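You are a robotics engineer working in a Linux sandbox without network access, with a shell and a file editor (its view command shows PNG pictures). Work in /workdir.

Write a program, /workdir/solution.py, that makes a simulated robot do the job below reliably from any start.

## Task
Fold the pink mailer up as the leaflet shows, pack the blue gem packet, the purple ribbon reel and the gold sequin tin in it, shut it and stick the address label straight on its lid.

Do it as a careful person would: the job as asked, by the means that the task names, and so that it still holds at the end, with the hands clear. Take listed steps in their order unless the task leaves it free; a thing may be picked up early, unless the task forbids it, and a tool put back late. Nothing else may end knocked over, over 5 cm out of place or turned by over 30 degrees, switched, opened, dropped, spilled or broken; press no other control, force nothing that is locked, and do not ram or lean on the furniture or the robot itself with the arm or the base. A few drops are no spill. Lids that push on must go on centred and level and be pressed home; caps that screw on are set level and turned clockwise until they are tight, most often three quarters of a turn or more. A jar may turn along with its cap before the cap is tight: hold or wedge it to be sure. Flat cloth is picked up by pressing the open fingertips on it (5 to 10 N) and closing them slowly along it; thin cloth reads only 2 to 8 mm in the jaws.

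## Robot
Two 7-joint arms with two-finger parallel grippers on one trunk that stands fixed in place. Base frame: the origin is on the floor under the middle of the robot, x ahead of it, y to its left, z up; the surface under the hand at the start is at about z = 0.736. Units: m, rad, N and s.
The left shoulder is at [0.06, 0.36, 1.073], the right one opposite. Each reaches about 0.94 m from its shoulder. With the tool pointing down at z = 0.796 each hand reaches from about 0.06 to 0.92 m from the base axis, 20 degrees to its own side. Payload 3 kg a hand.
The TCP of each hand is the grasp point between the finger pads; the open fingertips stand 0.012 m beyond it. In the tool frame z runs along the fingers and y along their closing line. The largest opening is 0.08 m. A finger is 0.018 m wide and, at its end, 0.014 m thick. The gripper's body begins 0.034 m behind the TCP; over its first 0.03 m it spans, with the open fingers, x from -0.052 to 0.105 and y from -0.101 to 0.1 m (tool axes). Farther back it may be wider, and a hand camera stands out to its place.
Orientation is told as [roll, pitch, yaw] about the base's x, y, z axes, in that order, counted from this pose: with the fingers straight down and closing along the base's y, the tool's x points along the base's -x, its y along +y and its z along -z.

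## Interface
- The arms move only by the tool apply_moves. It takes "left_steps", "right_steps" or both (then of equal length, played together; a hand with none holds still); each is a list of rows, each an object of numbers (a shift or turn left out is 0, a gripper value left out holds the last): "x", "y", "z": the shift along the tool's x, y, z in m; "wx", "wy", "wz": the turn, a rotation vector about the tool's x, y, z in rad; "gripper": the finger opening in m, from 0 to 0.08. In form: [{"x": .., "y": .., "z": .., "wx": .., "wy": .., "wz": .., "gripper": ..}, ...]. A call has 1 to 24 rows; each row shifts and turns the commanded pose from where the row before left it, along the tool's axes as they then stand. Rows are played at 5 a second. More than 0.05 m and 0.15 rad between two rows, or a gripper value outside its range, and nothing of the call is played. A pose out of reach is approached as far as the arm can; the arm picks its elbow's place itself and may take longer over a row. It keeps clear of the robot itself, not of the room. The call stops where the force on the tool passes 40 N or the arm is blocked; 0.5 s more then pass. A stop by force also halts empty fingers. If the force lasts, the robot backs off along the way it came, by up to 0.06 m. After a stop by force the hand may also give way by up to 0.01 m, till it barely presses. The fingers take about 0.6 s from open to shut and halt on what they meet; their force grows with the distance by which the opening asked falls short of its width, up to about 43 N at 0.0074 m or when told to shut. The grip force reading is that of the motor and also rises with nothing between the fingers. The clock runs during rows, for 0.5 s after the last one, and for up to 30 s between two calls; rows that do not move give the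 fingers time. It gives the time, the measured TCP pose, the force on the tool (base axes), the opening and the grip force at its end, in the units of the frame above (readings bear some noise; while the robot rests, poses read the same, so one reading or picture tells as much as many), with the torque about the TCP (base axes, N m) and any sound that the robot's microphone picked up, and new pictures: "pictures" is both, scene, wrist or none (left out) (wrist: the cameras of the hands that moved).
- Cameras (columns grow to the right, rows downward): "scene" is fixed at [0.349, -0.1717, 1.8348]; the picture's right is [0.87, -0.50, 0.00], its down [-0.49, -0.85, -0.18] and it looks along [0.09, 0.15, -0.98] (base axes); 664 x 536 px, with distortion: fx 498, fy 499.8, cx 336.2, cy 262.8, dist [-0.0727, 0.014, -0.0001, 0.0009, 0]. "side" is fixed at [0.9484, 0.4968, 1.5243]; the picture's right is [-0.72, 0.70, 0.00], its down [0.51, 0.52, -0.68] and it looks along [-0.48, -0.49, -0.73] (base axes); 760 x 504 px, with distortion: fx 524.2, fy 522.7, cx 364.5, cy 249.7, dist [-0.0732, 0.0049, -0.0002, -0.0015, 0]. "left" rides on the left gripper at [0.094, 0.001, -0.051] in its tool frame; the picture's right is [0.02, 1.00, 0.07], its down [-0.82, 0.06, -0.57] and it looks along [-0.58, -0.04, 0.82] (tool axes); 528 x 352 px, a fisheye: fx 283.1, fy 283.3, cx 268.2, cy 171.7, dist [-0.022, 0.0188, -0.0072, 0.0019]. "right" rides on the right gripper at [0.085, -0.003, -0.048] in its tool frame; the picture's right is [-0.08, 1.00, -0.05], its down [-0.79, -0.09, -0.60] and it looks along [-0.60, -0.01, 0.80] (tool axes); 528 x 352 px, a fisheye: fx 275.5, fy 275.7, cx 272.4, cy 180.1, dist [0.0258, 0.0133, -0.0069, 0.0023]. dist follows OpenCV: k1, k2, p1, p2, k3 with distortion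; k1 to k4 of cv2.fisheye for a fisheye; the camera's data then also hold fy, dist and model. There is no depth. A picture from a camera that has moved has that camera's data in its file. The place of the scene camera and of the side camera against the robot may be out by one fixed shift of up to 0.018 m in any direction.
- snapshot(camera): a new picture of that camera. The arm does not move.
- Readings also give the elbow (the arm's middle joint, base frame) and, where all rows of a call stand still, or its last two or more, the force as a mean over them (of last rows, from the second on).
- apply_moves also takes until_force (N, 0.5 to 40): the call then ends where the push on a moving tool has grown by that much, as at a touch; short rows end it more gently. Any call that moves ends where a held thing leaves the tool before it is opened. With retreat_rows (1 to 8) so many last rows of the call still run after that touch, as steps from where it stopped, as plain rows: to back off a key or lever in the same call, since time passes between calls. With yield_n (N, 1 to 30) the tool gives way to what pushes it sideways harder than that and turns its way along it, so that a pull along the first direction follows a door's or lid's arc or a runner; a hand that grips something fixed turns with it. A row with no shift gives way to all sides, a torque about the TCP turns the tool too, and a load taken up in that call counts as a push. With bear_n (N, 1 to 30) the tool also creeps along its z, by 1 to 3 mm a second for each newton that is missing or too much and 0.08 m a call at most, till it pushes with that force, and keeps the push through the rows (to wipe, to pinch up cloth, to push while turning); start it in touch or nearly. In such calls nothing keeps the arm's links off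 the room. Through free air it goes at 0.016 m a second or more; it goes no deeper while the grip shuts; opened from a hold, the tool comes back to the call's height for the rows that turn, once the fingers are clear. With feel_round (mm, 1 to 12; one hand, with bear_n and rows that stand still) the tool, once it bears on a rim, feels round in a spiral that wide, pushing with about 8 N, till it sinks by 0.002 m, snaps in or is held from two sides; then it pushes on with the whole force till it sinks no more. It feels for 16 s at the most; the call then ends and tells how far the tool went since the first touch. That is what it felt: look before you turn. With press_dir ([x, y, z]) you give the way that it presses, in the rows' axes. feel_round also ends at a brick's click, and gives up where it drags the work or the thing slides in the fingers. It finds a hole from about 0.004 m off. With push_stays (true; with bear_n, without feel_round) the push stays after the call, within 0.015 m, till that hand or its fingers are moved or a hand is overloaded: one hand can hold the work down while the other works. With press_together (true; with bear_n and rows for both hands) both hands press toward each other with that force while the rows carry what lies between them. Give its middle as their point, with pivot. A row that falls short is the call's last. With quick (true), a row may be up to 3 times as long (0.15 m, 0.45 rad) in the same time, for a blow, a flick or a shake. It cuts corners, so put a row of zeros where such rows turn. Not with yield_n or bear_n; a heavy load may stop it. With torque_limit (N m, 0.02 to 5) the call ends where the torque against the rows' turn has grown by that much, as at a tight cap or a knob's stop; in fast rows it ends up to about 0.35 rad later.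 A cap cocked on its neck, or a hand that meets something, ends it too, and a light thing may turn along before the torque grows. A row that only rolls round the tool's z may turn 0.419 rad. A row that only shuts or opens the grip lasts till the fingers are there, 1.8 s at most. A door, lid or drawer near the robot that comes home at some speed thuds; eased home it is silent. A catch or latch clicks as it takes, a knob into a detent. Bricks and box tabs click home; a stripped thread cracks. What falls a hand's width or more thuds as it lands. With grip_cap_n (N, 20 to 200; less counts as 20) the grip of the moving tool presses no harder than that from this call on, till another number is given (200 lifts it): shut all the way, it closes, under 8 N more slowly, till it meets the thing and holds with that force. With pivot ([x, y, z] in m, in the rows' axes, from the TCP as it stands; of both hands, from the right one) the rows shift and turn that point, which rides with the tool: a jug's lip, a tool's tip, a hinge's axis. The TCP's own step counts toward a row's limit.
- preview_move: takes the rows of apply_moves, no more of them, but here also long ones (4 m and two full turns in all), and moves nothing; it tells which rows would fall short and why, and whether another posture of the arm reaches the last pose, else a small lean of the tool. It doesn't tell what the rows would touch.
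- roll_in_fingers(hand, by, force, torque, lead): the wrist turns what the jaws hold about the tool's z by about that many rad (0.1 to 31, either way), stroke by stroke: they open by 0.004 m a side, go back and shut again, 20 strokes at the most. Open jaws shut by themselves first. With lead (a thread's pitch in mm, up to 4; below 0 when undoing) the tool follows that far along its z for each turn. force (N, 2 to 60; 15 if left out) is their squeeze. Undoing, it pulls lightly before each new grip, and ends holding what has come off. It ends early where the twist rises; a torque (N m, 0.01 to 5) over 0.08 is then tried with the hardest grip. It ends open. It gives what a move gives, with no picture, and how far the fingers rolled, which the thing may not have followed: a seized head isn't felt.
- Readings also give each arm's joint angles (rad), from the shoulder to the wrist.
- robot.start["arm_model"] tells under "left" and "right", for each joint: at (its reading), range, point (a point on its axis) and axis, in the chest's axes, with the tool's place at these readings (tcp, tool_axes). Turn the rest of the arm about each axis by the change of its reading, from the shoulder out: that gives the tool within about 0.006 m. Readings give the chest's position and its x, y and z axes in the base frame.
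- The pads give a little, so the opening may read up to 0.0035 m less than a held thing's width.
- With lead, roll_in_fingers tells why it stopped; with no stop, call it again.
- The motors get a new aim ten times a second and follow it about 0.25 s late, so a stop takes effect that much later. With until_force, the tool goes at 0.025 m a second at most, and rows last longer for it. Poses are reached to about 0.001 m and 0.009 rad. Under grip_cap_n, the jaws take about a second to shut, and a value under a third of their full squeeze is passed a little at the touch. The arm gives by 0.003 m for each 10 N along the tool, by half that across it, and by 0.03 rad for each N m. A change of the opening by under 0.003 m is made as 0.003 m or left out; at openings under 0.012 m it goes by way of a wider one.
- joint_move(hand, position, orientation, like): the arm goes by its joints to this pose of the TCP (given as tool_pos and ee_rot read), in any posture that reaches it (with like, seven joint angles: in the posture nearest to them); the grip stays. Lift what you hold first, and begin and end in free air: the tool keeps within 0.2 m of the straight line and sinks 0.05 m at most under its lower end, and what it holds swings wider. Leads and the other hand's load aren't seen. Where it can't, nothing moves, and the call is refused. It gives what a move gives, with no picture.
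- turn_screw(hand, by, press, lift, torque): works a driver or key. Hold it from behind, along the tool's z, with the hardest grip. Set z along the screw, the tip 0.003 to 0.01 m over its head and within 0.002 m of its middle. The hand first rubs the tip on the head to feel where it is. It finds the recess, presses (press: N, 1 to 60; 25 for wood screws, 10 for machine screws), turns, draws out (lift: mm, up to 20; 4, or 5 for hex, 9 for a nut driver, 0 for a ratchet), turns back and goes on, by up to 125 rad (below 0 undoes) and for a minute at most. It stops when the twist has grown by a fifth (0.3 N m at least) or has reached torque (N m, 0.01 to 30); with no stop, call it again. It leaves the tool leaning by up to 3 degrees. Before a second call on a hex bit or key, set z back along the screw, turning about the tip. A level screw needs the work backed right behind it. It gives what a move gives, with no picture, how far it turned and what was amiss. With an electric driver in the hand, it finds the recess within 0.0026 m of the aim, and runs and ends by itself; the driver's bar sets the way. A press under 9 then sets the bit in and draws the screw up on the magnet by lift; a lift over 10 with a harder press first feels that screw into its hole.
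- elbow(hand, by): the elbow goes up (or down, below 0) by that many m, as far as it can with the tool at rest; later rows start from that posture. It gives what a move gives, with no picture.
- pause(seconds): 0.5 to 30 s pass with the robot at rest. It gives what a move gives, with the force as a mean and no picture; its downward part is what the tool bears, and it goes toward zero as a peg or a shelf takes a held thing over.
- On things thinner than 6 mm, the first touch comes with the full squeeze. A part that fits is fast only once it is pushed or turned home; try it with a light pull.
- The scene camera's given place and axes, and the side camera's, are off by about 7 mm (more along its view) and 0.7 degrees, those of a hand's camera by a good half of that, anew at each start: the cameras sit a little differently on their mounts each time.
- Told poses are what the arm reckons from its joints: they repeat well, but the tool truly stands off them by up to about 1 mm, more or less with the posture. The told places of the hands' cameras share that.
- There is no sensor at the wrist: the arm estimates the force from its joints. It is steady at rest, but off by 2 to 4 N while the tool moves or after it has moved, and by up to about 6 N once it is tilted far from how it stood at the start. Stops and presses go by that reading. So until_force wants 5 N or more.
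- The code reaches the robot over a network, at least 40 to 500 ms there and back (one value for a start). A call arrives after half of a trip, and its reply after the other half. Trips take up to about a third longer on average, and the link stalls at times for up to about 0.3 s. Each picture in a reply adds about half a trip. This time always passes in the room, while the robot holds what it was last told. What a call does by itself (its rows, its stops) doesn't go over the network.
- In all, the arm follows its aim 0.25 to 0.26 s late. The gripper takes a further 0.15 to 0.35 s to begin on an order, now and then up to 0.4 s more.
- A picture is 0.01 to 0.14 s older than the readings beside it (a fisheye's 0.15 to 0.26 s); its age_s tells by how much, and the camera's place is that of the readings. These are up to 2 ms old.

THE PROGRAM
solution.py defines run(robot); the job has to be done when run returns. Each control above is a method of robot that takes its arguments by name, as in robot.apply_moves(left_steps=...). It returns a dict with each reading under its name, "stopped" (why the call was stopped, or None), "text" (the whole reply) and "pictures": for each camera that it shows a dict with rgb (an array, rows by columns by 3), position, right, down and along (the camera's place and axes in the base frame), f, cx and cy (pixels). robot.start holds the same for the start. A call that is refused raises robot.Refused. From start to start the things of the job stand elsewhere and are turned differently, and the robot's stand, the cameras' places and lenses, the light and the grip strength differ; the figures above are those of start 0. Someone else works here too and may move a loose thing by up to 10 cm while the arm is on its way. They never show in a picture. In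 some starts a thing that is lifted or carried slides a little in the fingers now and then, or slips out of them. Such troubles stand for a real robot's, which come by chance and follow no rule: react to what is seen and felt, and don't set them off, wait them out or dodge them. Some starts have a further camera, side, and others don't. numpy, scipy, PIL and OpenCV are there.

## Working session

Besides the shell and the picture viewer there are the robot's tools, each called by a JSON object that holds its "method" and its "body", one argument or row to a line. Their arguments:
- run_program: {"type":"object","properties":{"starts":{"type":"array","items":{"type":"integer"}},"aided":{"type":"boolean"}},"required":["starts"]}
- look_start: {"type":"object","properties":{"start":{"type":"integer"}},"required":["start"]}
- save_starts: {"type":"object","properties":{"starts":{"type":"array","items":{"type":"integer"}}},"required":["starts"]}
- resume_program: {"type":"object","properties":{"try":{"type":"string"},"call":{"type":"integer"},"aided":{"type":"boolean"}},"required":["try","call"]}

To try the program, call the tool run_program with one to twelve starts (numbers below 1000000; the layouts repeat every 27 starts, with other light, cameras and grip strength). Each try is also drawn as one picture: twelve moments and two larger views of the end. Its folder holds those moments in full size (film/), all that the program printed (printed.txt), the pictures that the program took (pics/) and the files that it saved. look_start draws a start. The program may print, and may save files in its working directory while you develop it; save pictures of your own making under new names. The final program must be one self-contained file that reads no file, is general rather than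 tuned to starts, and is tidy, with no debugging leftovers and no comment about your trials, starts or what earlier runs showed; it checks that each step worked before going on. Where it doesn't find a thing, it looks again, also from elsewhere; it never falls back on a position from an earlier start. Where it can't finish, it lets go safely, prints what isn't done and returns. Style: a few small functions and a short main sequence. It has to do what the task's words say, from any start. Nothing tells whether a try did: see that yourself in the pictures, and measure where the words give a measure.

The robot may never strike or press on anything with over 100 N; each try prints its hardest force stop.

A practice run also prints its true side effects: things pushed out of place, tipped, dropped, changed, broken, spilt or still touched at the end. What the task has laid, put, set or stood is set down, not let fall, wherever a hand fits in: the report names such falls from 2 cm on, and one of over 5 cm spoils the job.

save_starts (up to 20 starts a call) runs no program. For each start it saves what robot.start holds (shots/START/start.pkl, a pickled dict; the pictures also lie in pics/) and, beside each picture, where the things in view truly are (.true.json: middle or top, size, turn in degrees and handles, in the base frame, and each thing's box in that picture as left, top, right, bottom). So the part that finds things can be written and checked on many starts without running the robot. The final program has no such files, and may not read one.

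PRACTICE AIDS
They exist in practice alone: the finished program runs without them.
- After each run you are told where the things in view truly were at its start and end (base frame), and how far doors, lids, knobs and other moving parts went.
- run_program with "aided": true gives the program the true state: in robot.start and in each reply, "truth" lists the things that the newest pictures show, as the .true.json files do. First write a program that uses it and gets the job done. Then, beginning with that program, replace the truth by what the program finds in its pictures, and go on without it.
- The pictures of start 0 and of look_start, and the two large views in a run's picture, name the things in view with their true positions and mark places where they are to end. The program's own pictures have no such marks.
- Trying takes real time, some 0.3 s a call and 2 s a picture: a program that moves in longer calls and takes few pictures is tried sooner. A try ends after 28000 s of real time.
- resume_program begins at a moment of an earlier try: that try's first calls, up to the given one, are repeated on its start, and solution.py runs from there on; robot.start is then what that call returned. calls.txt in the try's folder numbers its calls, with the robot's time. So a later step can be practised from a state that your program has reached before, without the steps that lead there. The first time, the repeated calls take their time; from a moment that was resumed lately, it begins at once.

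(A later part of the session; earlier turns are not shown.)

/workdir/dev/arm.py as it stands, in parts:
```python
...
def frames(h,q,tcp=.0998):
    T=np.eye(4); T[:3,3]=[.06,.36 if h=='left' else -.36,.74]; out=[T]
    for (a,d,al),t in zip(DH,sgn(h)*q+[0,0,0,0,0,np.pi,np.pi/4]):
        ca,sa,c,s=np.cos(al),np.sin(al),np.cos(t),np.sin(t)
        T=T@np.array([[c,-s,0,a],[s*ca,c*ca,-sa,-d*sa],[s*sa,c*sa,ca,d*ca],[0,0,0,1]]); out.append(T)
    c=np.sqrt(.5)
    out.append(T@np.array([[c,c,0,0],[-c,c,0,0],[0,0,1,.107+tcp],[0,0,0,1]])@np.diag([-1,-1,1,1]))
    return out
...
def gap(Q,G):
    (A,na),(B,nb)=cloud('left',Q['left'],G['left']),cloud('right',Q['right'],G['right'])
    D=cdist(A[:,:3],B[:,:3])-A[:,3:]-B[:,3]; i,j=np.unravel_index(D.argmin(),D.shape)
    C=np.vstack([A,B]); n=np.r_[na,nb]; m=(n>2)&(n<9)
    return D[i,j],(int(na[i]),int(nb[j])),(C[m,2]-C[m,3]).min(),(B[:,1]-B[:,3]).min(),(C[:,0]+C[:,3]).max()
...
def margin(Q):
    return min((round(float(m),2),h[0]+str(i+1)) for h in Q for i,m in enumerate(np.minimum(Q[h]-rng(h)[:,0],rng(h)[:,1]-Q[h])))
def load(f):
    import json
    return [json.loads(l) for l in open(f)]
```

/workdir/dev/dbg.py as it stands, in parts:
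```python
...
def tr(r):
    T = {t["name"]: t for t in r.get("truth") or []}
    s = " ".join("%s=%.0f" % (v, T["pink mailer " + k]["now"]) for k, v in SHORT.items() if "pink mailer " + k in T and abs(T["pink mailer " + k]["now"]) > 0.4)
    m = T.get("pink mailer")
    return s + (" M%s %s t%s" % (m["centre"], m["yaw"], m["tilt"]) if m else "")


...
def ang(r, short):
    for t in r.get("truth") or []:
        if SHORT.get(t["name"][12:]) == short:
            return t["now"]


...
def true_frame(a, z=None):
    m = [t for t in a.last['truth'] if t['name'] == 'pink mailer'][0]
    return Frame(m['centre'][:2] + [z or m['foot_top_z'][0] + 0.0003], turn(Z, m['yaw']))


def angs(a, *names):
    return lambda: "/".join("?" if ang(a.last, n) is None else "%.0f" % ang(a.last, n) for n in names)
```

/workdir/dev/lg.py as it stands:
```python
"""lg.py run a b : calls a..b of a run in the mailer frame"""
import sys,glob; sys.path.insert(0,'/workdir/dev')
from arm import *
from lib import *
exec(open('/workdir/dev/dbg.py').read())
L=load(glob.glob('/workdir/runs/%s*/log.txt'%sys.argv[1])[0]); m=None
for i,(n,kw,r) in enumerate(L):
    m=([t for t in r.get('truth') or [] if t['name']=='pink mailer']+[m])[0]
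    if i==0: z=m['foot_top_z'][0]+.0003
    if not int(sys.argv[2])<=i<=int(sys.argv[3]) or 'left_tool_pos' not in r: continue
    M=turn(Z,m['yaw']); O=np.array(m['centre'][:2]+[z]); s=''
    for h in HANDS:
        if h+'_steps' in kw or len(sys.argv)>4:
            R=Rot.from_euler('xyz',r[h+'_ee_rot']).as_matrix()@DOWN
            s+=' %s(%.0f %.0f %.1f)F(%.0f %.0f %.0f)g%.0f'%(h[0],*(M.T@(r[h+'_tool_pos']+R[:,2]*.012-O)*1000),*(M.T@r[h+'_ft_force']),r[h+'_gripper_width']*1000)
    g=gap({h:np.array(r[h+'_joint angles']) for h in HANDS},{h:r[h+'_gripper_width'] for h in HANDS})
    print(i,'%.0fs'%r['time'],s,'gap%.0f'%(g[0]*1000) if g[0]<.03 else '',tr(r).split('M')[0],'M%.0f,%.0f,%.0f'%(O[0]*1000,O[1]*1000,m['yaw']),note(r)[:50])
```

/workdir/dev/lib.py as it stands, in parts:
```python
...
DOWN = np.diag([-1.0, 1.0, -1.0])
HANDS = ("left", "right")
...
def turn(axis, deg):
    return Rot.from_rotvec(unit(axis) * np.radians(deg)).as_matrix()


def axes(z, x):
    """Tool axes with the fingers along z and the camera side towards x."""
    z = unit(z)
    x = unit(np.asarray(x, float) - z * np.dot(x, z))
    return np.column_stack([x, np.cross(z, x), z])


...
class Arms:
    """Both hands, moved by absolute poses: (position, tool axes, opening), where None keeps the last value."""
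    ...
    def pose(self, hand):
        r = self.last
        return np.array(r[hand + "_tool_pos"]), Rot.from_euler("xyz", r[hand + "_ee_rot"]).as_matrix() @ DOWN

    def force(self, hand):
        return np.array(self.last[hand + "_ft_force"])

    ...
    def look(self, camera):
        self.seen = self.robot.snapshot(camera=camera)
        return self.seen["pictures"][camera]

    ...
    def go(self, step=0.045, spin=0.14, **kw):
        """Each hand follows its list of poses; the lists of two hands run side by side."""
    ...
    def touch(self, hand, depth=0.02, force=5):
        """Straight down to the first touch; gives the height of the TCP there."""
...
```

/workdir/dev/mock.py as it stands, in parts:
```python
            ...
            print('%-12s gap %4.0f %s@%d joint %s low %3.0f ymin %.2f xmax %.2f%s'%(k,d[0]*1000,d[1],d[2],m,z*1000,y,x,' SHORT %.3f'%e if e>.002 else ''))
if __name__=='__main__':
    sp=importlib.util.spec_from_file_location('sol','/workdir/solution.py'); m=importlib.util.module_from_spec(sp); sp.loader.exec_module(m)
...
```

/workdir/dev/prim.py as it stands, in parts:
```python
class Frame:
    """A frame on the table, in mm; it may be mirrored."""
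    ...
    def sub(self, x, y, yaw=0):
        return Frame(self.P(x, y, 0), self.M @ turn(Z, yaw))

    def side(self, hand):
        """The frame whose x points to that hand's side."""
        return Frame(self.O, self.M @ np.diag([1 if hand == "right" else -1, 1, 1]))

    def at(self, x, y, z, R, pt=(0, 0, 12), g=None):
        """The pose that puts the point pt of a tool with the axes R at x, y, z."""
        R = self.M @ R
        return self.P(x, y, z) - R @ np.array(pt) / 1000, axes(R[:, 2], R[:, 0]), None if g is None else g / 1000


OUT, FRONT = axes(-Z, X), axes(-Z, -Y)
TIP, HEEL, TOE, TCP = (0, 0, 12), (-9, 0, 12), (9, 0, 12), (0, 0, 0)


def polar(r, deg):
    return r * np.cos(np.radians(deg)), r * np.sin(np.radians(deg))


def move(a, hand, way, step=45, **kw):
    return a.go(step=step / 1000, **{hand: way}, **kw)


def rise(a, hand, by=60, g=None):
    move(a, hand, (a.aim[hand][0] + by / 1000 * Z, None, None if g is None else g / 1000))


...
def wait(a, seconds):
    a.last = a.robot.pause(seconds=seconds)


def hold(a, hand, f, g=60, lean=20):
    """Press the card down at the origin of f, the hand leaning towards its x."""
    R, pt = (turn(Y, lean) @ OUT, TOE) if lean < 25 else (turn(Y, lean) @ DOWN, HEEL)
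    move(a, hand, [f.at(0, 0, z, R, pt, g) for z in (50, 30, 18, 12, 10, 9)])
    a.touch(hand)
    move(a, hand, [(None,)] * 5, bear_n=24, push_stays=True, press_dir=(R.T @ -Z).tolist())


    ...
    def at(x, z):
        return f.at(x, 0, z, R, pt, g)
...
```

```bash
cd /workdir; cat > dev/box.py <<'E'
"""Point cloud of the mailer (mm, mailer frame) at given hinge angles, and distances to the hand."""
import numpy as np, cv2
from scipy.spatial.transform import Rotation as Rot
def rc(x0,x1,y0,y1): return [(x0,y0),(x1,y0),(x1,y1),(x0,y1)]
EAR=[(85,54.5),(132,54.5),(132,97),(108,110),(85,111)]
WING=[(77,116),(90,118),(103,125),(118,140),(129,163),(130,186),(77,205)]
PAN={'base':(None,None,None,rc(-88.2,88.2,-51.5,51.5)),'F':('base',(0,-51.5),(-1,0),rc(-85,85,-112,-51.5)),'B':('base',(0,51.5),(1,0),rc(-85,85,51.5,112.7)),
 'lid':('B',(0,112.7),(1,0),rc(-77,77,112.7,212.2)),'tuck':('lid',(0,212.2),(1,0),rc(-74,74,212.2,266))}
for s,l,L in((1,'r','R'),(-1,'l','L')):
    m=lambda P,t=1:[(s*x,t*y) for x,y in P]
    PAN.update({l+'fe':('F',(85*s,0),(0,-s),m(EAR,-1)),l+'be':('B',(85*s,0),(0,-s),m(EAR)),l+'w':('lid',(77*s,0),(0,-s),m(WING)),
     L+'o':('base',(88.2*s,0),(0,-s),m(rc(88.2,149.2,-51.5,51.5))),L+'t':(L+'o',(149.2*s,0),(0,-s),m(rc(149.2,156,-48,48))),L+'i':(L+'t',(156*s,0),(0,-s),m([(156,-48),(216,-46),(216,46),(156,48)]))})
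def fill(P,s=6):
    P=np.array(P,np.float32); out=[a+(b-a)*t for a,b in zip(P,np.roll(P,-1,0)) for t in np.arange(0,1,s/np.linalg.norm(b-a))]
    out+=[(x,y) for x in np.arange(P[:,0].min(),P[:,0].max(),2*s) for y in np.arange(P[:,1].min(),P[:,1].max(),2*s) if cv2.pointPolygonTest(P,(float(x),float(y)),False)>0]
    return np.c_[np.array(out),np.full(len(out),1.5)]
PTS={k:fill(v[3]) for k,v in PAN.items()}
def place(k,P,A):
    while PAN[k][0]:
        par,o,ax,_=PAN[k]; o=np.r_[o,1.5]; P=(P-o)@Rot.from_rotvec(np.r_[ax,0]*np.radians(A.get(k,0))).as_matrix().T+o; k=par
    return P
def boxcloud(A,zmin=5):
    C=[(k,place(k,P,A)) for k,P in PTS.items()]; C=[(k,P[P[:,2]>zmin]) for k,P in C]
    return np.vstack([P for k,P in C]+[[[0,0,-500]]]),[k for k,P in C for _ in P]+['-']
BODY=[((-30,30),(-101,101),(-100,-34)),((-52,-30),(-20,20),(-86,-46)),((30,115),(-25,25),(-85,-50)),((-45,45),(-45,45),(-250,-100))]
def handdist(C,p,R,g=None):
    """distance (mm) of cloud to the hand body (and fingers if g given); p,R in the cloud's frame"""
    Q=(C-p)@R; B=BODY+([((-9,9),(g/2,g/2+14),(-34,12)),((-9,9),(-g/2-14,-g/2),(-34,12))] if g is not None else [])
    D=[]
    for b in B:
        b=np.array(b); q=np.maximum(b[:,0]-Q,Q-b[:,1]); D.append(np.linalg.norm(np.maximum(q,0),axis=1)+np.minimum(q.max(1),0))
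    D=np.array(D); i,j=np.unravel_index(D.argmin(),D.shape); return D[i,j]-1.5,i,j
E
cat > dev/srch.py <<'E'
import sys; sys.path.insert(0,'/workdir/dev')
from lib import *; from arm import *; from box import *
exec(open('/workdir/dev/prim.py').read())
LIKE=np.array([.15,-.1,.12,2.35,0,.9,.25])
def solve(h,pose):
    p,R=pose[:2]; best=None
    for j7 in (-2,0,2):
        q=LIKE.copy(); q[6]=j7
        if abs(Rot.from_matrix(frames(h,q)[8][:3,:3].T@R).as_rotvec()[2])>1.7: continue
        q,e=ik(h,q,p,R,it=14)
        if best is None or e<best[1]: best=q,e
    return best
if __name__=='__main__':
    Fs=[Frame([x,.05,.74],turn(Z,-90)) for x in(.44,.6)]
    def push(f,h):
        s=f.side(h); pt=(0,-14*np.sign((s.M@FRONT)[:,1]@s.M[:,0]),12)
        return [solve(h,s.at(x+14,y,z,turn(Y,l)@FRONT))[0] for x,y,z,l in((115,76,30,0),(85,76,35,12),(55,76,16,20),(116,-28,22,0))]
    P={(i,h):push(f,h) for i,f in enumerate(Fs) for h in HANDS}
    C,N=boxcloud(dict(F=90,rbe=92,Ri=80)); I=Frame([0,0,0],np.eye(3)); res=[]
    for x,y in [(x,y) for x in(20,45,65) for y in(0,35,80,130,165,200)]+[(110,170),(115,0),(115,30)]:
      for yaw in range(-90,91,30):
        for R0,pt,nm in[(turn(Y,20)@OUT,TOE,'dn20'),(turn(Y,20)@DOWN,HEEL,'up20'),(turn(Y,40)@DOWN,HEEL,'up40'),(turn(Y,15)@FRONT,TIP,'side15'),(turn(Y,15)@axes(-Z,Y),TIP,'sideb15')]:
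            p,R,_=I.sub(x,y,yaw).at(0,0,3,R0,pt); d=handdist(C,p*1000,R,0)[0]
            if d<8: continue
            g=[];m=[]
            for i,f in enumerate(Fs):
                for h,o in(HANDS,HANDS[::-1]):
                    q,e=solve(h,f.side(h).sub(x,y,yaw).at(0,0,3,R0,pt)); m.append(margin({h:q})[0] if e<.002 else -1)
                    g.append(min(gap({h:q,o:k},{h:0,o:0})[0] for k in P[i,o])*1000)
            res.append((min(g),x,y,yaw,nm,round(d),np.round(g).tolist(),m))
    for r in sorted([r for r in res if min(r[-1])>.1],reverse=True)[:25]: print(r[1:])
E
time python3 dev/srch.py
```

```text
(110, 170, 0, 'dn20', 11, [78.0, 78.0, 78.0, 78.0], [0.29, 0.93, 0.45, 0.58])
(110, 170, -60, 'sideb15', 14, [67.0, 67.0, 67.0, 67.0], [0.31, 0.69, 0.23, 0.69])
(110, 170, 0, 'up40', 21, [64.0, 64.0, 64.0, 64.0], [1.01, 0.93, 0.66, 0.59])
(65, 200, 0, 'sideb15', 47, [64.0, 64.0, 64.0, 62.0], [0.5, 0.88, 0.42, 0.29])
(65, 200, 0, 'side15', 12, [52.0, 52.0, 52.0, 52.0], [0.98, 0.89, 0.56, 0.3])
(110, 170, 0, 'up20', 11, [39.0, 39.0, 39.0, 39.0], [0.94, 0.44, 0.71, 0.34])
(110, 170, 0, 'side15', 16, [39.0, 39.0, 39.0, 39.0], [0.93, 0.94, 0.71, 0.61])
(110, 170, 0, 'sideb15', 33, [39.0, 39.0, 39.0, 39.0], [0.61, 0.77, 0.52, 0.6])
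(110, 170, 30, 'side15', 21, [37.0, 37.0, 37.0, 37.0], [1.04, 0.96, 0.63, 0.49])
(110, 170, 30, 'sideb15', 25, [37.0, 37.0, 37.0, 37.0], [1.0, 0.3, 0.63, 0.29])
(65, 165, 0, 'sideb15', 17, [29.0, 29.0, 29.0, 29.0], [0.51, 0.88, 0.44, 0.54])
(65, 165, 0, 'side15', 12, [29.0, 29.0, 29.0, 29.0], [0.92, 0.95, 0.69, 0.56])
(45, 165, 0, 'sideb15', 16, [29.0, 29.0, 29.0, 29.0], [0.47, 0.92, 0.41, 0.5])
(110, 170, 30, 'up20', 32, [23.0, 23.0, 23.0, 23.0], [1.04, 0.87, 0.62, 0.48])
(65, 130, 30, 'up40', 10, [12.0, 12.0, 12.0, 12.0], [1.01, 0.92, 0.58, 0.46])
(65, 200, -30, 'dn20', 25, [11.0, 11.0, 11.0, 11.0], [0.71, 0.76, 0.62, 0.5])
(20, 165, 0, 'sideb15', 25, [9.0, 9.0, 9.0, 9.0], [0.41, 0.89, 0.37, 0.44])
(45, 200, -30, 'up40', 13, [9.0, 9.0, 9.0, 9.0], [0.4, 0.37, 0.61, 0.18])
(110, 170, -60, 'side15', 11, [8.0, 8.0, 8.0, 8.0], [0.61, 0.62, 0.79, 0.51])
(65, 200, -60, 'up20', 32, [8.0, 8.0, 8.0, 8.0], [0.58, 0.72, 0.67, 0.5])
(20, 165, 0, 'side15', 23, [8.0, 8.0, 8.0, 8.0], [0.93, 0.91, 0.64, 0.45])
(65, 165, 30, 'sideb15', 25, [8.0, 8.0, 8.0, 8.0], [0.92, 0.38, 0.61, 0.35])
(65, 165, 30, 'side15', 22, [8.0, 8.0, 8.0, 8.0], [1.02, 0.92, 0.6, 0.4])
(65, 200, -30, 'side15', 27, [7.0, 7.0, 7.0, 7.0], [0.79, 0.86, 0.61, 0.48])
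(65, 165, -30, 'dn20', 9, [6.0, 6.0, 6.0, 6.0], [0.67, 0.7, 0.72, 0.61])
real	0m8.361s
user	0m6.789s
sys	0m1.704s
```

```bash
cd /workdir
cat > dev/s2.py <<'E'
from srch import *
Fs=[Frame([x,.05,.74],turn(Z,-90)) for x in(.44,.6)]
I=Frame([0,0,0],np.eye(3)); res=[]
C=np.vstack([boxcloud(dict(F=t))[0] for t in(90,120,150)])
for px,lean in((40,0),(40,15),(60,15)):
  PR=turn(Y,lean)@turn(X,15)@OUT
  P=[[solve('right',f.at(px,y-14,z,PR))[0] for y,z in((-51,45),(-12,26))] for f in Fs]
  print(px,lean,[margin({'right':q}) for p in P for q in p])
  for x,y in [(x,y) for x in(-20,-45,-70) for y in(38,)]:
    for yaw in range(90,181,15):
        for R0,pt,nm in[(turn(Y,30)@DOWN,HEEL,'up30'),(turn(Y,40)@DOWN,HEEL,'up40'),(turn(Y,20)@OUT,TOE,'dn20')]:
            p,R,_=I.sub(x,y,yaw).at(0,0,3,R0,pt); d=handdist(C,p*1000,R,0)[0]
            if d<8: continue
            g=[];m=[]
            for i,f in enumerate(Fs):
                q,e=solve('left',f.sub(x,y,yaw).at(0,0,3,R0,pt)); m.append(margin({'left':q})[0] if e<.002 else -1)
                g.append(min(gap({'left':q,'right':k},{'left':0,'right':0})[0] for k in P[i])*1000)
            res.append((min(g),px,lean,x,y,yaw,nm,round(d),np.round(g).tolist(),m))
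for k in((40,0),(40,15),(60,15)):
  for r in sorted([r for r in res if min(r[-1])>.1 and r[1:3]==k],reverse=True)[:7]: print(r[1:])
E
cd dev; python3 s2.py
```

```text
40 0 [(0.6, 'r4'), (0.69, 'r4'), (0.85, 'r6'), (0.92, 'r6')]
40 15 [(0.32, 'r6'), (0.32, 'r6'), (0.54, 'r6'), (0.59, 'r6')]
60 15 [(0.28, 'r6'), (0.29, 'r6'), (0.53, 'r6'), (0.56, 'r6')]
(40, 0, -70, 38, 120, 'up40', 23, [29.0, 29.0], [0.97, 0.72])
(40, 0, -70, 38, 135, 'up40', 17, [21.0, 21.0], [0.87, 0.8])
(40, 0, -70, 38, 105, 'up40', 25, [21.0, 21.0], [1.05, 0.64])
(40, 0, -45, 38, 105, 'up40', 25, [17.0, 17.0], [1.02, 0.61])
(40, 0, -70, 38, 105, 'up30', 24, [9.0, 9.0], [0.92, 0.78])
(40, 0, -70, 38, 135, 'up30', 10, [9.0, 9.0], [0.79, 0.87])
(40, 0, -70, 38, 120, 'up30', 22, [9.0, 9.0], [0.86, 0.83])
(40, 15, -70, 38, 135, 'up40', 17, [41.0, 41.0], [0.87, 0.8])
(40, 15, -70, 38, 120, 'up40', 23, [41.0, 41.0], [0.97, 0.72])
(40, 15, -70, 38, 105, 'up40', 25, [28.0, 28.0], [1.05, 0.64])
(40, 15, -45, 38, 120, 'up40', 22, [25.0, 25.0], [1.0, 0.7])
(40, 15, -45, 38, 105, 'up40', 25, [24.0, 24.0], [1.02, 0.61])
(40, 15, -70, 38, 135, 'up30', 10, [22.0, 22.0], [0.79, 0.87])
(40, 15, -70, 38, 120, 'up30', 22, [20.0, 20.0], [0.86, 0.83])
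(60, 15, -70, 38, 135, 'up40', 17, [58.0, 58.0], [0.87, 0.8])
(60, 15, -70, 38, 120, 'up40', 23, [56.0, 56.0], [0.97, 0.72])
(60, 15, -70, 38, 120, 'up30', 22, [38.0, 38.0], [0.86, 0.83])
(60, 15, -70, 38, 105, 'up40', 25, [38.0, 38.0], [1.05, 0.64])
(60, 15, -45, 38, 120, 'up40', 22, [37.0, 37.0], [1.0, 0.7])
(60, 15, -70, 38, 135, 'up30', 10, [35.0, 35.0], [0.79, 0.87])
(60, 15, -70, 38, 105, 'up30', 24, [28.0, 28.0], [0.92, 0.78])
```

```bash
cd /workdir/dev; python3 - <<'E'
s=open('prim.py').read()
s=s[:s.index('def hold(')]
s=s.replace("TIP, HEEL, TOE, TCP = (0, 0, 12), (-9, 0, 12), (9, 0, 12), (0, 0, 0)","TIP, HEEL, TOE, TCP = (0, 0, 12), (-9, 0, 12), (9, 0, 12), (0, 0, 0)\nOTHER = dict(zip(HANDS, HANDS[::-1]))")
open('prim.py','w').write(s)
E
cat > fold.py <<'E'
def back(R, g=0):
    """The tip of the finger back that faces -x."""
    return 0, -(14 + g / 2) * np.sign(R[0, 1]), 12


def aside(a, f, *hands, g=0):
    a.go(**{h: f.side(h).at(230, 0, 170, FRONT, g=g) for h in hands})


def hold(a, hand, f, R, pt, g=0, z=3, force=24):
    """Press on the card at the origin of f and keep pressing."""
    move(a, hand, [f.at(0, 0, z + h, R, pt, g) for h in (110, 50, 27, 15, 9, 7, 6)])
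    a.touch(hand)
    move(a, hand, [(None,)] * 5, bear_n=force, push_stays=True, press_dir=(a.aim[hand][1].T @ -Z).tolist())


def pry(a, hand, f, L, top, R=FRONT, seconds=15, show=lambda: ""):
    """Fold a flat flap of length L, whose crease is the y axis of f, with the back of a finger on its edge."""
    def at(x, z, lean=-2):
        return f.at(x, 0, z, turn(Y, lean) @ R, back(R), 0)

    def arc(t):
        x, z = np.add(polar(np.interp(t, (45, 90), (L - 4.5, L - 12)), t), polar(1.5, t - 90))
        return at(x, z0 + z + 1.5, np.interp(t, (35, 75), (-2, 15)))
    move(a, hand, [at(L - 8, z) for z in (110, 50, 30, 18, 12, 10, 9)])
    z0 = (a.touch(hand) - at(0, 3.3)[0][2]) * 1000
    move(a, hand, [at(L - 8, z0 + 7), at(L + 6, z0 + 7), at(L + 6, z0), at(L + 6, z0)], 3)
    move(a, hand, arc(0), 1.5); out = [np.round(f.M.T @ a.force(hand)), round(z0, 1)]
    move(a, hand, [arc(t) for t in range(5, 36, 5)], 2.5); out += [show(), np.round(f.M.T @ a.force(hand))]
    move(a, hand, [arc(t) for t in np.linspace(40, top, 22)] + [arc(top)]); out += [show(), np.round(f.M.T @ a.force(hand))]
    wait(a, seconds)
    move(a, hand, [arc(t) for t in np.linspace(top, 70, 8)] + [at(L, 60, 15), at(L, 130, 0)])
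    print(*out, '>', show())


def front_wall(a, f):
    hold(a, "left", f.sub(-62, 28, 120), turn(Y, 40) @ DOWN, HEEL, 60)
    pry(a, "right", f.sub(45, -51.5, -90), 60.5, 150, axes(-Z, Y), show=angs(a, 'F'))
    rise(a, "left", 110)
    aside(a, f, *HANDS)


def front_ear(a, hand, s):
    def at(t, z=26):
        x, y = np.add(polar(36, t), polar(1.5 + abs(polar(9, t)[0]), t - 90))
        return s.at(85 + x, y - 51.5, z, turn(Y, 15) @ FRONT, back(FRONT), 0)
    show = angs(a, hand[0] + 'fe', 'F')
    move(a, hand, [at(-20, z) for z in (110, 60, 40, 30, 26)]); a.look(hand)
    move(a, hand, [at(t) for t in np.linspace(-20, 60, 12)]); print(show(), end=' ')
    move(a, hand, [at(t) for t in np.linspace(60, 158, 14)] + [at(158)]); print(show(), end=' ')
    wait(a, 15)
    move(a, hand, [at(t) for t in np.linspace(158, 65, 8)] + [at(65, 130)]); print('>', show())


def ears(a, hand, f):
    s = f.side(hand)
    hold(a, OTHER[hand], s.sub(-65, 180), turn(Y, -15) @ FRONT, back(FRONT))
    pry(a, hand, s.sub(85, 76), 47, 151, show=angs(a, hand[0] + 'be'))
    front_ear(a, hand, s)
    rise(a, OTHER[hand], 130)
    aside(a, f, *HANDS)
E
cat > e12.py <<'E'

def run(robot):
    a = Arms(robot); f = true_frame(a)
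    aside(a, f, *HANDS); a.look('right')
    print('# F'); front_wall(a, f); print(tr(a.last))
    for h in HANDS[::-1]:
        a.look('scene')
        print('# ears', h); ears(a, h, true_frame(a, f.O[2])); print(tr(a.last))
E
./mk prim.py fold.py dbg.py e12.py; cd ..; python3 dev/mock.py 15; python3 dev/mock.py 15 .42 .08 -90;python3 dev/mock.py 15 .62 .08 -90
```

```text
             gap  258 (8, 8)@1 joint (0.55, 'r4') low 216 ymin -0.49 xmax 0.63
F            gap   20 (8, 8)@11 joint (0.43, 'r4') low  18 ymin -0.49 xmax 0.74
ears         gap   29 (8, 5)@40 joint (0.4, 'r4') low  23 ymin -0.49 xmax 0.76
             gap  258 (8, 8)@1 joint (0.21, 'l4') low 216 ymin -0.49 xmax 0.63
F            gap   20 (8, 8)@11 joint (0.21, 'l4') low  18 ymin -0.49 xmax 0.63
ears         gap   29 (8, 8)@45 joint (0.09, 'l4') low  23 ymin -0.49 xmax 0.65
             gap  258 (8, 8)@1 joint (0.71, 'l4') low 216 ymin -0.49 xmax 0.67
F            gap   20 (8, 8)@11 joint (0.7, 'l2') low  18 ymin -0.49 xmax 0.83
ears         gap   21 (8, 8)@45 joint (0.0, 'r2') low -30 ymin -0.49 xmax 0.85 SHORT 0.342
```

{"method": "run_program", "body": {
  "starts": [15],
  "aided": true
}}

```text
start 15: the program ran to its end; ended at 209 s after 55 calls; force stops 0; side effects: none; picture: runs/031_start15/film.png
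truly, at the start (base frame, m): pink mailer middle [0.526, -0.018, 0.74], turned -92.0 degrees; blue gem packet middle [0.582, 0.26, 0.748], turned -102.0 degrees; pink mailer inside top [0.53, -0.018, 0.742], turned -92.0 degrees; purple ribbon reel middle [0.324, 0.202, 0.747], turned 98.0 degrees; gold sequin tin middle [0.605, -0.264, 0.746], turned -97.0 degrees; address label middle [0.654, -0.375, 0.814], turned -94.0 degrees; label feeder middle [0.702, -0.379, 0.776], turned -94.0 degrees; pink mailer left inner wall middle [0.532, 0.168, 0.74], turned to -0.0 degrees (shut 90.0, open 0.0); pink mailer left wall top middle [0.531, 0.135, 0.74], turned to -0.0 degrees (shut 90.0, open 0.0); pink mailer left outer wall middle [0.53, 0.101, 0.74], turned to -0.0 degrees (shut 90.0, open 0.0); pink mailer right inner wall middle [0.521, -0.204, 0.74], turned to -0.0 degrees (shut 90.0, open 0.0); pink mailer left back ear middle [0.61, 0.087, 0.74], turned to 0.0 degrees (shut 90.0, open 0.0); pink mailer left front ear middle [0.449, 0.092, 0.74], turned to -0.0 degrees (shut 90.0, open 0.0); pink mailer right wall top middle [0.522, -0.171, 0.74], turned to -0.0 degrees (shut 90.0, open 0.0); pink mailer right back ear middle [0.604, -0.128, 0.74], turned to 0.0 degrees (shut 90.0, open 0.0); pink mailer right outer wall middle [0.523, -0.137, 0.74], turned to -0.0 degrees (shut 90.0, open 0.0)
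truly, at the end (base frame, m): pink mailer middle [0.529, -0.019, 0.74], turned -91.0 degrees; blue gem packet middle [0.582, 0.26, 0.748], turned -102.0 degrees; pink mailer inside top [0.533, -0.019, 0.742], turned -91.0 degrees; purple ribbon reel middle [0.324, 0.202, 0.747], turned 98.0 degrees; gold sequin tin middle [0.605, -0.264, 0.746], turned -97.0 degrees; address label middle [0.654, -0.375, 0.814], turned -94.0 degrees; pink mailer right inner wall middle [0.524, -0.205, 0.74], turned to -0.0 degrees (shut 90.0, open 0.0); pink mailer right wall top middle [0.525, -0.172, 0.74], turned to -0.0 degrees (shut 90.0, open 0.0); pink mailer left inner wall middle [0.533, 0.167, 0.74], turned to -0.0 degrees (shut 90.0, open 0.0); pink mailer left wall top middle [0.533, 0.134, 0.74], turned to -0.0 degrees (shut 90.0, open 0.0); pink mailer right outer wall middle [0.526, -0.138, 0.74], turned to 0.0 degrees (shut 90.0, open 0.0); pink mailer left outer wall middle [0.532, 0.1, 0.74], turned to 0.0 degrees (shut 90.0, open 0.0); pink mailer right front ear middle [0.446, -0.125, 0.74], turned to 0.0 degrees (shut 90.0, open 0.0); pink mailer right back ear middle [0.607, -0.106, 0.763], turned to 90.2 degrees (shut 90.0, open 0.0); pink mailer left back ear middle [0.611, 0.064, 0.763], turned to 88.9 degrees (shut 90.0, open 0.0); pink mailer left front ear middle [0.451, 0.09, 0.74], turned to 0.0 degrees (shut 90.0, open 0.0)
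truly, parts that move: pink mailer left inner wall turns from 90 (shut) to 0 (open) degrees: -0 at the start, -0 to -0 on the way, -0 at the end; pink mailer left wall top turns from 90 (shut) to 0 (open) degrees: -0 at the start, -0 to -0 on the way, -0 at the end; pink mailer left outer wall turns from 90 (shut) to 0 (open) degrees: -0 at the start, -0 to -0 on the way, 0 at the end; pink mailer right inner wall turns from 90 (shut) to 0 (open) degrees: -0 at the start, -0 to -0 on the way, -0 at the end; pink mailer left back ear turns from 90 (shut) to 0 (open) degrees: 0 at the start, -0.1 to 149.3 on the way, 88.9 at the end; pink mailer left front ear turns from 90 (shut) to 0 (open) degrees: -0 at the start, -0 to -0 on the way, 0 at the end; pink mailer right wall top turns from 90 (shut) to 0 (open) degrees: -0 at the start, -0 to -0 on the way, -0 at the end; pink mailer right back ear turns from 90 (shut) to 0 (open) degrees: 0 at the start, -0.1 to 150.8 on the way, 90.2 at the end
# F
[ 3. -2.  1.] -0.2 0 [-1. -1. -2.] 0 [ 3. -0.  0.] > 0
 M[0.528, -0.019, 0.74] -91.0 t0
# ears right
[ 3. -3.  7.] -0.2 29 [ 7. -2.  3.] 150 [ 0. -0.  1.] > 90
0/? 0/0 > 0/?
rbe=90 M[0.528, -0.016, 0.74] -92.0 t0
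# ears left
[ 9. -2.  5.] -1.3 30 [ 7. -4.  1.] 149 [ 2. -1.  1.] > 89
0/? 0/-0 > 0/?
lbe=89 rbe=90 M[0.529, -0.019, 0.74] -91.0 t0
```

```bash
cd /workdir; python3 dev/lg.py 031 3 12 both; python3 - <<'E'
import sys; sys.path.insert(0,'dev')
from arm import *
L=load('runs/031_start15/log.txt')
for i in (1,15,35,55):
    r=L[i][2]; print(i,r.get('left_joint angles'),r.get('right_joint angles'))
print(min(gap({h:np.array(r[h+'_joint angles']) for h in('left','right')},{h:r[h+'_gripper_width'] for h in('left','right')})[0] for n,k,r in L if 'left_tool_pos' in r))
E
```

```text
3 5s  l(-58 22 15.0)F(1 -3 1)g60 r(231 -0 170.0)F(-1 -2 -1)g0    M526,-18,-92 
4 8s  l(-58 22 8.6)F(1 -1 2)g60 r(231 -0 170.1)F(-1 -2 -1)g0    M526,-18,-92 
5 9s  l(-58 21 8.1)F(-3 -8 23)g60 r(231 -2 170.4)F(-1 -2 -1)g0    M527,-18,-92 
6 14s  l(-58 21 8.2)F(-3 -8 23)g60 r(46 -120 9.4)F(-0 -1 0)g0 gap28   M527,-18,-92 
7 16s  l(-58 21 8.2)F(-3 -8 23)g60 r(46 -120 3.6)F(-2 -1 0)g0    M527,-18,-92 
8 19s  l(-58 22 8.2)F(-2 -8 23)g60 r(46 -134 0.6)F(-3 1 2)g0    M527,-18,-92 
9 21s  l(-58 22 8.2)F(-3 -7 23)g60 r(46 -125 0.9)F(-2 -3 1)g0    M527,-18,-92 
10 24s  l(-58 22 8.1)F(-2 -5 24)g60 r(43 -116 32.4)F(-1 1 -2)g0 gap26   M528,-19,-91 
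11 30s  l(-58 22 8.1)F(-2 -5 24)g60 r(44 -28 23.0)F(-0 -3 0)g0 gap22   M528,-19,-91 
12 46s  l(-58 22 7.9)F(-1 -4 24)g60 r(44 -28 23.1)F(-0 -3 -0)g0 gap21   M528,-19,-91 
1 [0.152, 0.084, 0.15, 2.398, -0.014, 0.663, 0.281] [0.176, 0.017, 0.065, 2.487, -0.007, 0.637, 0.279]
15 [0.168, 0.099, 0.136, 2.407, -0.023, 0.635, 0.286] [0.339, 0.019, -0.098, 2.487, -0.003, 0.637, 0.278]
35 [0.175, 0.108, 0.126, 2.407, -0.01, 0.634, 0.29] [0.188, 0.03, 0.047, 2.47, -0.005, 0.641, 0.255]
55 [0.075, 0.094, 0.218, 2.388, -0.023, 0.668, 0.276] [0.187, 0.058, 0.049, 2.477, 0.016, 0.614, 0.257]
0.021233034242366108
```

```bash
cd /workdir/dev; cat > e13.py <<'E'

def run(robot):
    a = Arms(robot); f = true_frame(a); hand = 'right'; L = 60.5; R = axes(-Z, Y)
    aside(a, f, *HANDS); a.look('right')
    hold(a, "left", f.sub(-50, 30, 110), turn(Y, 40) @ DOWN, HEEL, 60, force=28)
    s = f.sub(-25, -51.5, -90)
    def at(x, z, lean=-2):
        return s.at(x, 0, z, turn(Y, lean) @ R, back(R), 0)
    move(a, hand, [f.at(100, -150, 130, OUT), at(L, 60), at(L - 8, 20)])
    for lean in (-2, -9):
      for dz in (0.5, -0.5):
        for c in (1.5, 3, 4.5, 6):
            s = true_frame(a, f.O[2]).sub(-25, -51.5, -90)
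            move(a, hand, [at(L - 8, z, lean) for z in (12, 9, 8)])
            z0 = (a.touch(hand) - at(0, 3.3, lean)[0][2]) * 1000 + dz
            move(a, hand, [at(L - 8, z0 + 7, lean), at(L + 6, z0 + 7, lean), at(L + 6, z0, lean), at(L + 3, z0, lean), at(L + 3, z0, lean)], 3)
            F0 = a.force(hand)
            move(a, hand, at(L - c, z0, lean), 1.5)
            p, S = a.pose(hand); q = s.M.T @ (p + S @ back(R) / 1000 - s.O) * 1000
            out = 'l%d dz%.1f c%.1f z0 %.1f pen %.1f z %.1f F %s' % (lean, dz, c, z0, L - q[0], q[2], np.round(s.M.T @ (a.force(hand) - F0))[::2])
            move(a, hand, [at(L - c - .3, z0 + 5, lean), at(L - c - 1, z0 + 10, lean)], 2.5)
            print(out, '->', ang(a.last, 'F'), np.round(s.M.T @ (a.force(hand) - F0))[::2])
            move(a, hand, [at(L + 5, z0 + 8, lean), at(L + 5, z0 + 12, lean)], 4)
E
./mk prim.py fold.py dbg.py e13.py; cd ..; python3 dev/mock.py 15
```

```text
             gap  -14 (8, 7)@98 joint (0.3, 'r4') low  18 ymin -0.49 xmax 0.76
```

```bash
cd /workdir/dev; sed -i 's/f.sub(-50, 30, 110), turn(Y, 40)/f.sub(-50, 42, 90), turn(Y, 43)/; s/sub(-25, -51.5/sub(-22, -51.5/g; s/(-2, -9)/(-2, -7)/' e13.py; ./mk prim.py fold.py dbg.py e13.py; cd ..; python3 dev/mock.py 15
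```

```text
             gap    4 (8, 8)@6 joint (0.3, 'r4') low  14 ymin -0.49 xmax 0.79
```

```bash
cd /workdir/dev; sed -i 's/f.at(100, -150, 130, OUT), at(L, 60), at(L - 8, 20)/f.at(130, -150, 60, OUT), at(L+20, 30), at(L - 8, 20)/' e13.py; ./mk prim.py fold.py dbg.py e13.py; cd ..; python3 dev/mock.py 15
```

```text
             gap    4 (8, 8)@6 joint (0.26, 'r4') low  14 ymin -0.49 xmax 0.79
```

{"method": "run_program", "body": {
  "starts": [15],
  "aided": true
}}

```text
start 15: the program ran to its end; ended at 198 s after 102 calls; force stops 0; side effects: kit box is still touched; kit box left side is still touched; picture: runs/032_start15/film.png
truly, at the start (base frame, m): pink mailer middle [0.526, -0.018, 0.74], turned -92.0 degrees; blue gem packet middle [0.582, 0.26, 0.748], turned -102.0 degrees; pink mailer inside top [0.53, -0.018, 0.742], turned -92.0 degrees; purple ribbon reel middle [0.324, 0.202, 0.747], turned 98.0 degrees; gold sequin tin middle [0.605, -0.264, 0.746], turned -97.0 degrees; address label middle [0.654, -0.375, 0.814], turned -94.0 degrees; label feeder middle [0.702, -0.379, 0.776], turned -94.0 degrees; pink mailer left inner wall middle [0.532, 0.168, 0.74], turned to -0.0 degrees (shut 90.0, open 0.0); pink mailer left wall top middle [0.531, 0.135, 0.74], turned to -0.0 degrees (shut 90.0, open 0.0); pink mailer left outer wall middle [0.53, 0.101, 0.74], turned to -0.0 degrees (shut 90.0, open 0.0); pink mailer right inner wall middle [0.521, -0.204, 0.74], turned to -0.0 degrees (shut 90.0, open 0.0); pink mailer left back ear middle [0.61, 0.087, 0.74], turned to 0.0 degrees (shut 90.0, open 0.0); pink mailer left front ear middle [0.449, 0.092, 0.74], turned to -0.0 degrees (shut 90.0, open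 0.0); pink mailer right wall top middle [0.522, -0.171, 0.74], turned to -0.0 degrees (shut 90.0, open 0.0); pink mailer right back ear middle [0.604, -0.128, 0.74], turned to 0.0 degrees (shut 90.0, open 0.0); pink mailer right outer wall middle [0.523, -0.137, 0.74], turned to -0.0 degrees (shut 90.0, open 0.0)
truly, at the end (base frame, m): pink mailer middle [0.531, -0.02, 0.74], turned -91.0 degrees; blue gem packet middle [0.582, 0.26, 0.748], turned -102.0 degrees; pink mailer inside top [0.535, -0.02, 0.742], turned -91.0 degrees; purple ribbon reel middle [0.324, 0.202, 0.747], turned 98.0 degrees; gold sequin tin middle [0.605, -0.264, 0.746], turned -97.0 degrees; address label middle [0.654, -0.375, 0.814], turned -94.0 degrees; pink mailer front wall middle [0.449, -0.018, 0.74], turned to 0.1 degrees (shut 90.0, open 0.0); pink mailer back wall middle [0.613, -0.022, 0.74], turned to 0.1 degrees (shut 90.0, open 0.0); pink mailer left back ear middle [0.614, 0.085, 0.74], turned to 0.0 degrees (shut 90.0, open 0.0); pink mailer left outer wall middle [0.534, 0.099, 0.74], turned to 0.0 degrees (shut 90.0, open 0.0); pink mailer left front ear middle [0.453, 0.089, 0.74], turned to -0.0 degrees (shut 90.0, open 0.0); pink mailer left wall top middle [0.534, 0.133, 0.74], turned to 0.0 degrees (shut 90.0, open 0.0); pink mailer lid middle [0.693, -0.024, 0.741], turned to -0.0 degrees (shut 90.0, open 0.0); pink mailer left lid wing middle [0.696, 0.075, 0.741], turned to 0.0 degrees (shut 90.0, open 0.0); pink mailer right front ear middle [0.448, -0.126, 0.74], turned to -0.0 degrees (shut 90.0, open 0.0); pink mailer left inner wall middle [0.535, 0.166, 0.74], turned to -0.0 degrees (shut 90.0, open 0.0)
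truly, parts that move: pink mailer left inner wall turns from 90 (shut) to 0 (open) degrees: -0 at the start, -0 to -0 on the way, -0 at the end; pink mailer left wall top turns from 90 (shut) to 0 (open) degrees: -0 at the start, -0 to -0 on the way, 0 at the end; pink mailer left outer wall turns from 90 (shut) to 0 (open) degrees: -0 at the start, -0 to -0 on the way, 0 at the end; pink mailer right inner wall turns from 90 (shut) to 0 (open) degrees: -0 at the start, -0 to -0 on the way, -0 at the end; pink mailer left back ear turns from 90 (shut) to 0 (open) degrees: 0 at the start, 0 to 0 on the way, 0 at the end; pink mailer left front ear turns from 90 (shut) to 0 (open) degrees: -0 at the start, -0 to -0 on the way, -0 at the end; pink mailer right wall top turns from 90 (shut) to 0 (open) degrees: -0 at the start, -0 to -0 on the way, -0 at the end; pink mailer right back ear turns from 90 (shut) to 0 (open) degrees: 0 at the start, 0 to 0 on the way, 0 at the end
l-2 dz0.5 c1.5 z0 0.5 pen -0.2 z 0.2 F [-2.  0.] -> -0.0 [-1. -1.]
l-2 dz0.5 c3.0 z0 0.5 pen 0.2 z 0.0 F [ 6. -1.] -> 0.4 [5. 1.]
l-2 dz0.5 c4.5 z0 0.4 pen 0.9 z 0.4 F [5. 1.] -> 6.6 [ 4. -2.]
l-2 dz0.5 c6.0 z0 0.6 pen 0.8 z 0.2 F [6. 2.] -> 7.2 [ 2. -2.]
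l-2 dz-0.5 c1.5 z0 -0.4 pen -2.5 z 0.3 F [5. 1.] -> -0.0 [ 1. -0.]
l-2 dz-0.5 c3.0 z0 -0.6 pen -0.1 z 0.3 F [0. 1.] -> 0.9 [-2. -3.]
l-2 dz-0.5 c4.5 z0 -0.6 pen 0.3 z 0.0 F [3. 1.] -> 6.5 [ 3. -5.]
l-2 dz-0.5 c6.0 z0 -0.7 pen 0.3 z 0.1 F [6. 4.] -> 6.7 [ 3. -3.]
l-7 dz0.5 c1.5 z0 0.3 pen -1.8 z 0.9 F [-0.  1.] -> -0.0 [0. 1.]
l-7 dz0.5 c3.0 z0 0.2 pen -0.2 z 0.6 F [ 1. -1.] -> -0.0 [-1. -2.]
l-7 dz0.5 c4.5 z0 0.4 pen 0.7 z 0.6 F [2. 1.] -> 6.9 [ 4. -2.]
l-7 dz0.5 c6.0 z0 0.1 pen 0.8 z -0.0 F [2. 1.] -> 7.2 [ 5. -3.]
l-7 dz-0.5 c1.5 z0 -0.8 pen -2.8 z -0.0 F [ 1. -0.] -> -0.0 [-4. -3.]
l-7 dz-0.5 c3.0 z0 -0.8 pen -1.4 z 0.2 F [ 3. -1.] -> -0.0 [-1. -6.]
l-7 dz-0.5 c4.5 z0 -0.7 pen 0.8 z 0.2 F [ 2. -0.] -> 6.5 [ 1. -5.]
l-7 dz-0.5 c6.0 z0 -0.6 pen 1.0 z -0.0 F [2. 2.] -> 7.1 [ 1. -6.]
```

```bash
cd /workdir; cat > dev/defl.py <<'E'
import sys,glob; sys.path.insert(0,'/workdir/dev')
from arm import *; from lib import *
L=load(glob.glob('/workdir/runs/%s*/log.txt'%sys.argv[1])[0]); h=sys.argv[2]
pose=lambda r:(np.array(r[h+'_tool_pos']),Rot.from_euler('xyz',r[h+'_ee_rot']).as_matrix()@DOWN)
p,R=pose(L[0][2]); out=''
for i,(n,kw,r) in enumerate(L):
    if h+'_tool_pos' not in r: continue
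    for s in kw.get(h+'_steps',[]): p,R=p+R@[s[k] for k in 'xyz'],R@Rot.from_rotvec([s['w'+k] for k in 'xyz']).as_matrix()
    if r['stopped']: p,R=pose(r); out+='\n%d:'%i; continue
    out+=' (%.1f %.1f %.1f|%.0f %.0f)'%(*((pose(r)[0]-p)*1000),r[h+'_ft_force'][0],r[h+'_ft_force'][2])
print(out)
E
python3 dev/defl.py 032 right | tail -16; python3 - <<'E'
import sys; sys.path.insert(0,'/workdir/dev')
from arm import *
L=load('/workdir/runs/032_start15/log.txt'); print(L[8][2]['text'][:200], L[8][2]['stopped']); print(L[5][2]['text'][-400:])
E
```

```text
8: (0.8 0.0 -0.1|-2 1) (0.2 0.3 -0.3|-0 1) (0.6 0.0 0.0|-1 -0) (0.2 0.5 -0.4|-1 1) (-0.1 0.4 0.1|-1 -1)
14: (0.2 0.1 0.0|3 0) (-0.7 -0.7 -0.5|-4 -1) (0.6 -0.7 0.5|-2 1) (0.1 -0.3 -0.2|-3 0) (0.3 -0.0 0.5|-1 -0)
20: (0.4 -0.8 -0.3|-0 -0) (-1.1 -0.1 0.0|-5 0) (-1.1 -0.6 -1.0|-5 -2) (0.0 -0.2 -0.4|-1 2) (0.3 -0.6 0.2|-1 0)
26: (0.7 -0.8 -0.5|-3 0) (-2.2 -0.5 -0.4|-9 2) (-2.2 -0.8 -1.4|-5 -2) (0.4 -0.2 0.3|-0 0) (0.9 -0.9 -0.2|-1 -1)
32: (-0.0 0.0 0.5|0 1) (-1.5 -0.1 0.7|-4 2) (-0.4 0.0 0.4|-1 1) (0.0 -0.4 0.3|-0 -2) (-0.2 -0.7 0.1|-0 1)
38: (-0.8 0.1 0.9|-4 2) (-0.3 -0.1 0.9|-4 3) (0.4 -0.2 0.0|-2 -1) (-0.4 0.0 -0.3|0 1) (-0.2 0.1 -0.8|-2 -1)
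44: (1.2 -0.1 0.5|-2 3) (-0.3 -0.6 0.6|-5 4) (-0.8 -0.4 -1.5|-5 -2) (1.2 -0.5 0.0|-1 -2) (0.4 0.2 0.1|-1 0)
50: (-0.4 -0.3 0.9|-2 0) (-2.4 -0.4 0.8|-7 4) (-2.6 -0.4 -1.6|-5 -3) (0.0 -0.8 0.3|-1 -1) (-0.7 -0.1 0.2|0 0)
56: (0.3 -0.1 0.2|0 -0) (0.7 -0.0 0.6|0 1) (0.4 0.2 0.4|0 1) (0.7 0.1 0.7|-0 2) (0.3 0.4 0.5|-2 1)
62: (0.3 0.5 0.3|-2 1) (0.4 0.1 0.4|-3 0) (0.2 0.2 0.7|-0 -1) (-0.3 0.3 0.1|0 0) (0.5 0.8 -0.1|-0 2)
68: (-0.3 0.7 0.0|-0 -0) (-0.1 0.4 0.2|-2 1) (-0.5 0.4 -0.2|-4 -2) (0.6 1.1 0.5|-2 -2) (0.2 0.4 0.7|-2 2)
74: (-0.6 0.2 -0.1|-1 1) (-1.8 -0.1 -0.1|-3 2) (-2.2 -0.3 -1.3|-6 -3) (0.0 0.4 -0.3|-2 -0) (0.1 -0.1 -0.5|-1 0)
80: (-0.1 -0.5 0.9|-3 3) (-0.4 -0.6 0.8|-4 3) (0.7 -0.6 0.3|1 -0) (0.2 -0.7 0.6|1 -1) (0.6 -0.9 0.6|2 -0)
86: (0.7 -0.3 1.0|-2 5) (-0.8 -0.2 1.0|-4 4) (0.1 -0.3 1.0|-1 -1) (-0.1 -0.6 0.3|-0 1) (0.0 -0.1 -0.0|-0 2)
92: (-0.3 0.4 0.7|-1 4) (-0.2 -0.3 0.9|-3 3) (-0.5 -0.7 -0.9|-2 -1) (0.4 -0.4 -0.3|-2 2) (0.6 -0.2 0.3|-1 0)
98: (-0.7 -0.3 0.7|-5 4) (-1.7 -0.2 0.6|-6 6) (-1.9 -0.6 -1.4|-6 -2) (0.1 -0.4 0.2|-1 0)
time: 16.2
left_tool_pos: [0.5728, 0.0297, 0.7565]
left_ee_rot: [0.002, 0.752, -0.033]
left_ft_force: [-9.1, 2.7, 28.0]
left_still pressing with: 28
left_wrist_torque: [0.18, -0.02, 0.05]
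left_gripper stopped in row 5 (right hand): the force on the tool changed by as much as was asked; the commanded pose now lies on the row's line, as far along as the tool got
1.58, 1.06, 1.58]
right_wrist_torque: [-0.07, -0.22, -0.03]
right_gripper_width: 0.0
right_gripper_force: 29.0
right_joint angles: [0.176, 0.017, 0.063, 2.485, -0.003, 0.639, 0.274]
right_elbow: [0.1449, -0.3398, 1.388]
left joints allow a turn about the tool's z of: [4.363, -1.745]
chest position: [-0.0007, -0.0, 1.073]
chest axes: [[1.0, 0.0, 0.0007], [0.0, 1.0, -0.0001], [-0.0007, 0.0001, 1.0]]
```

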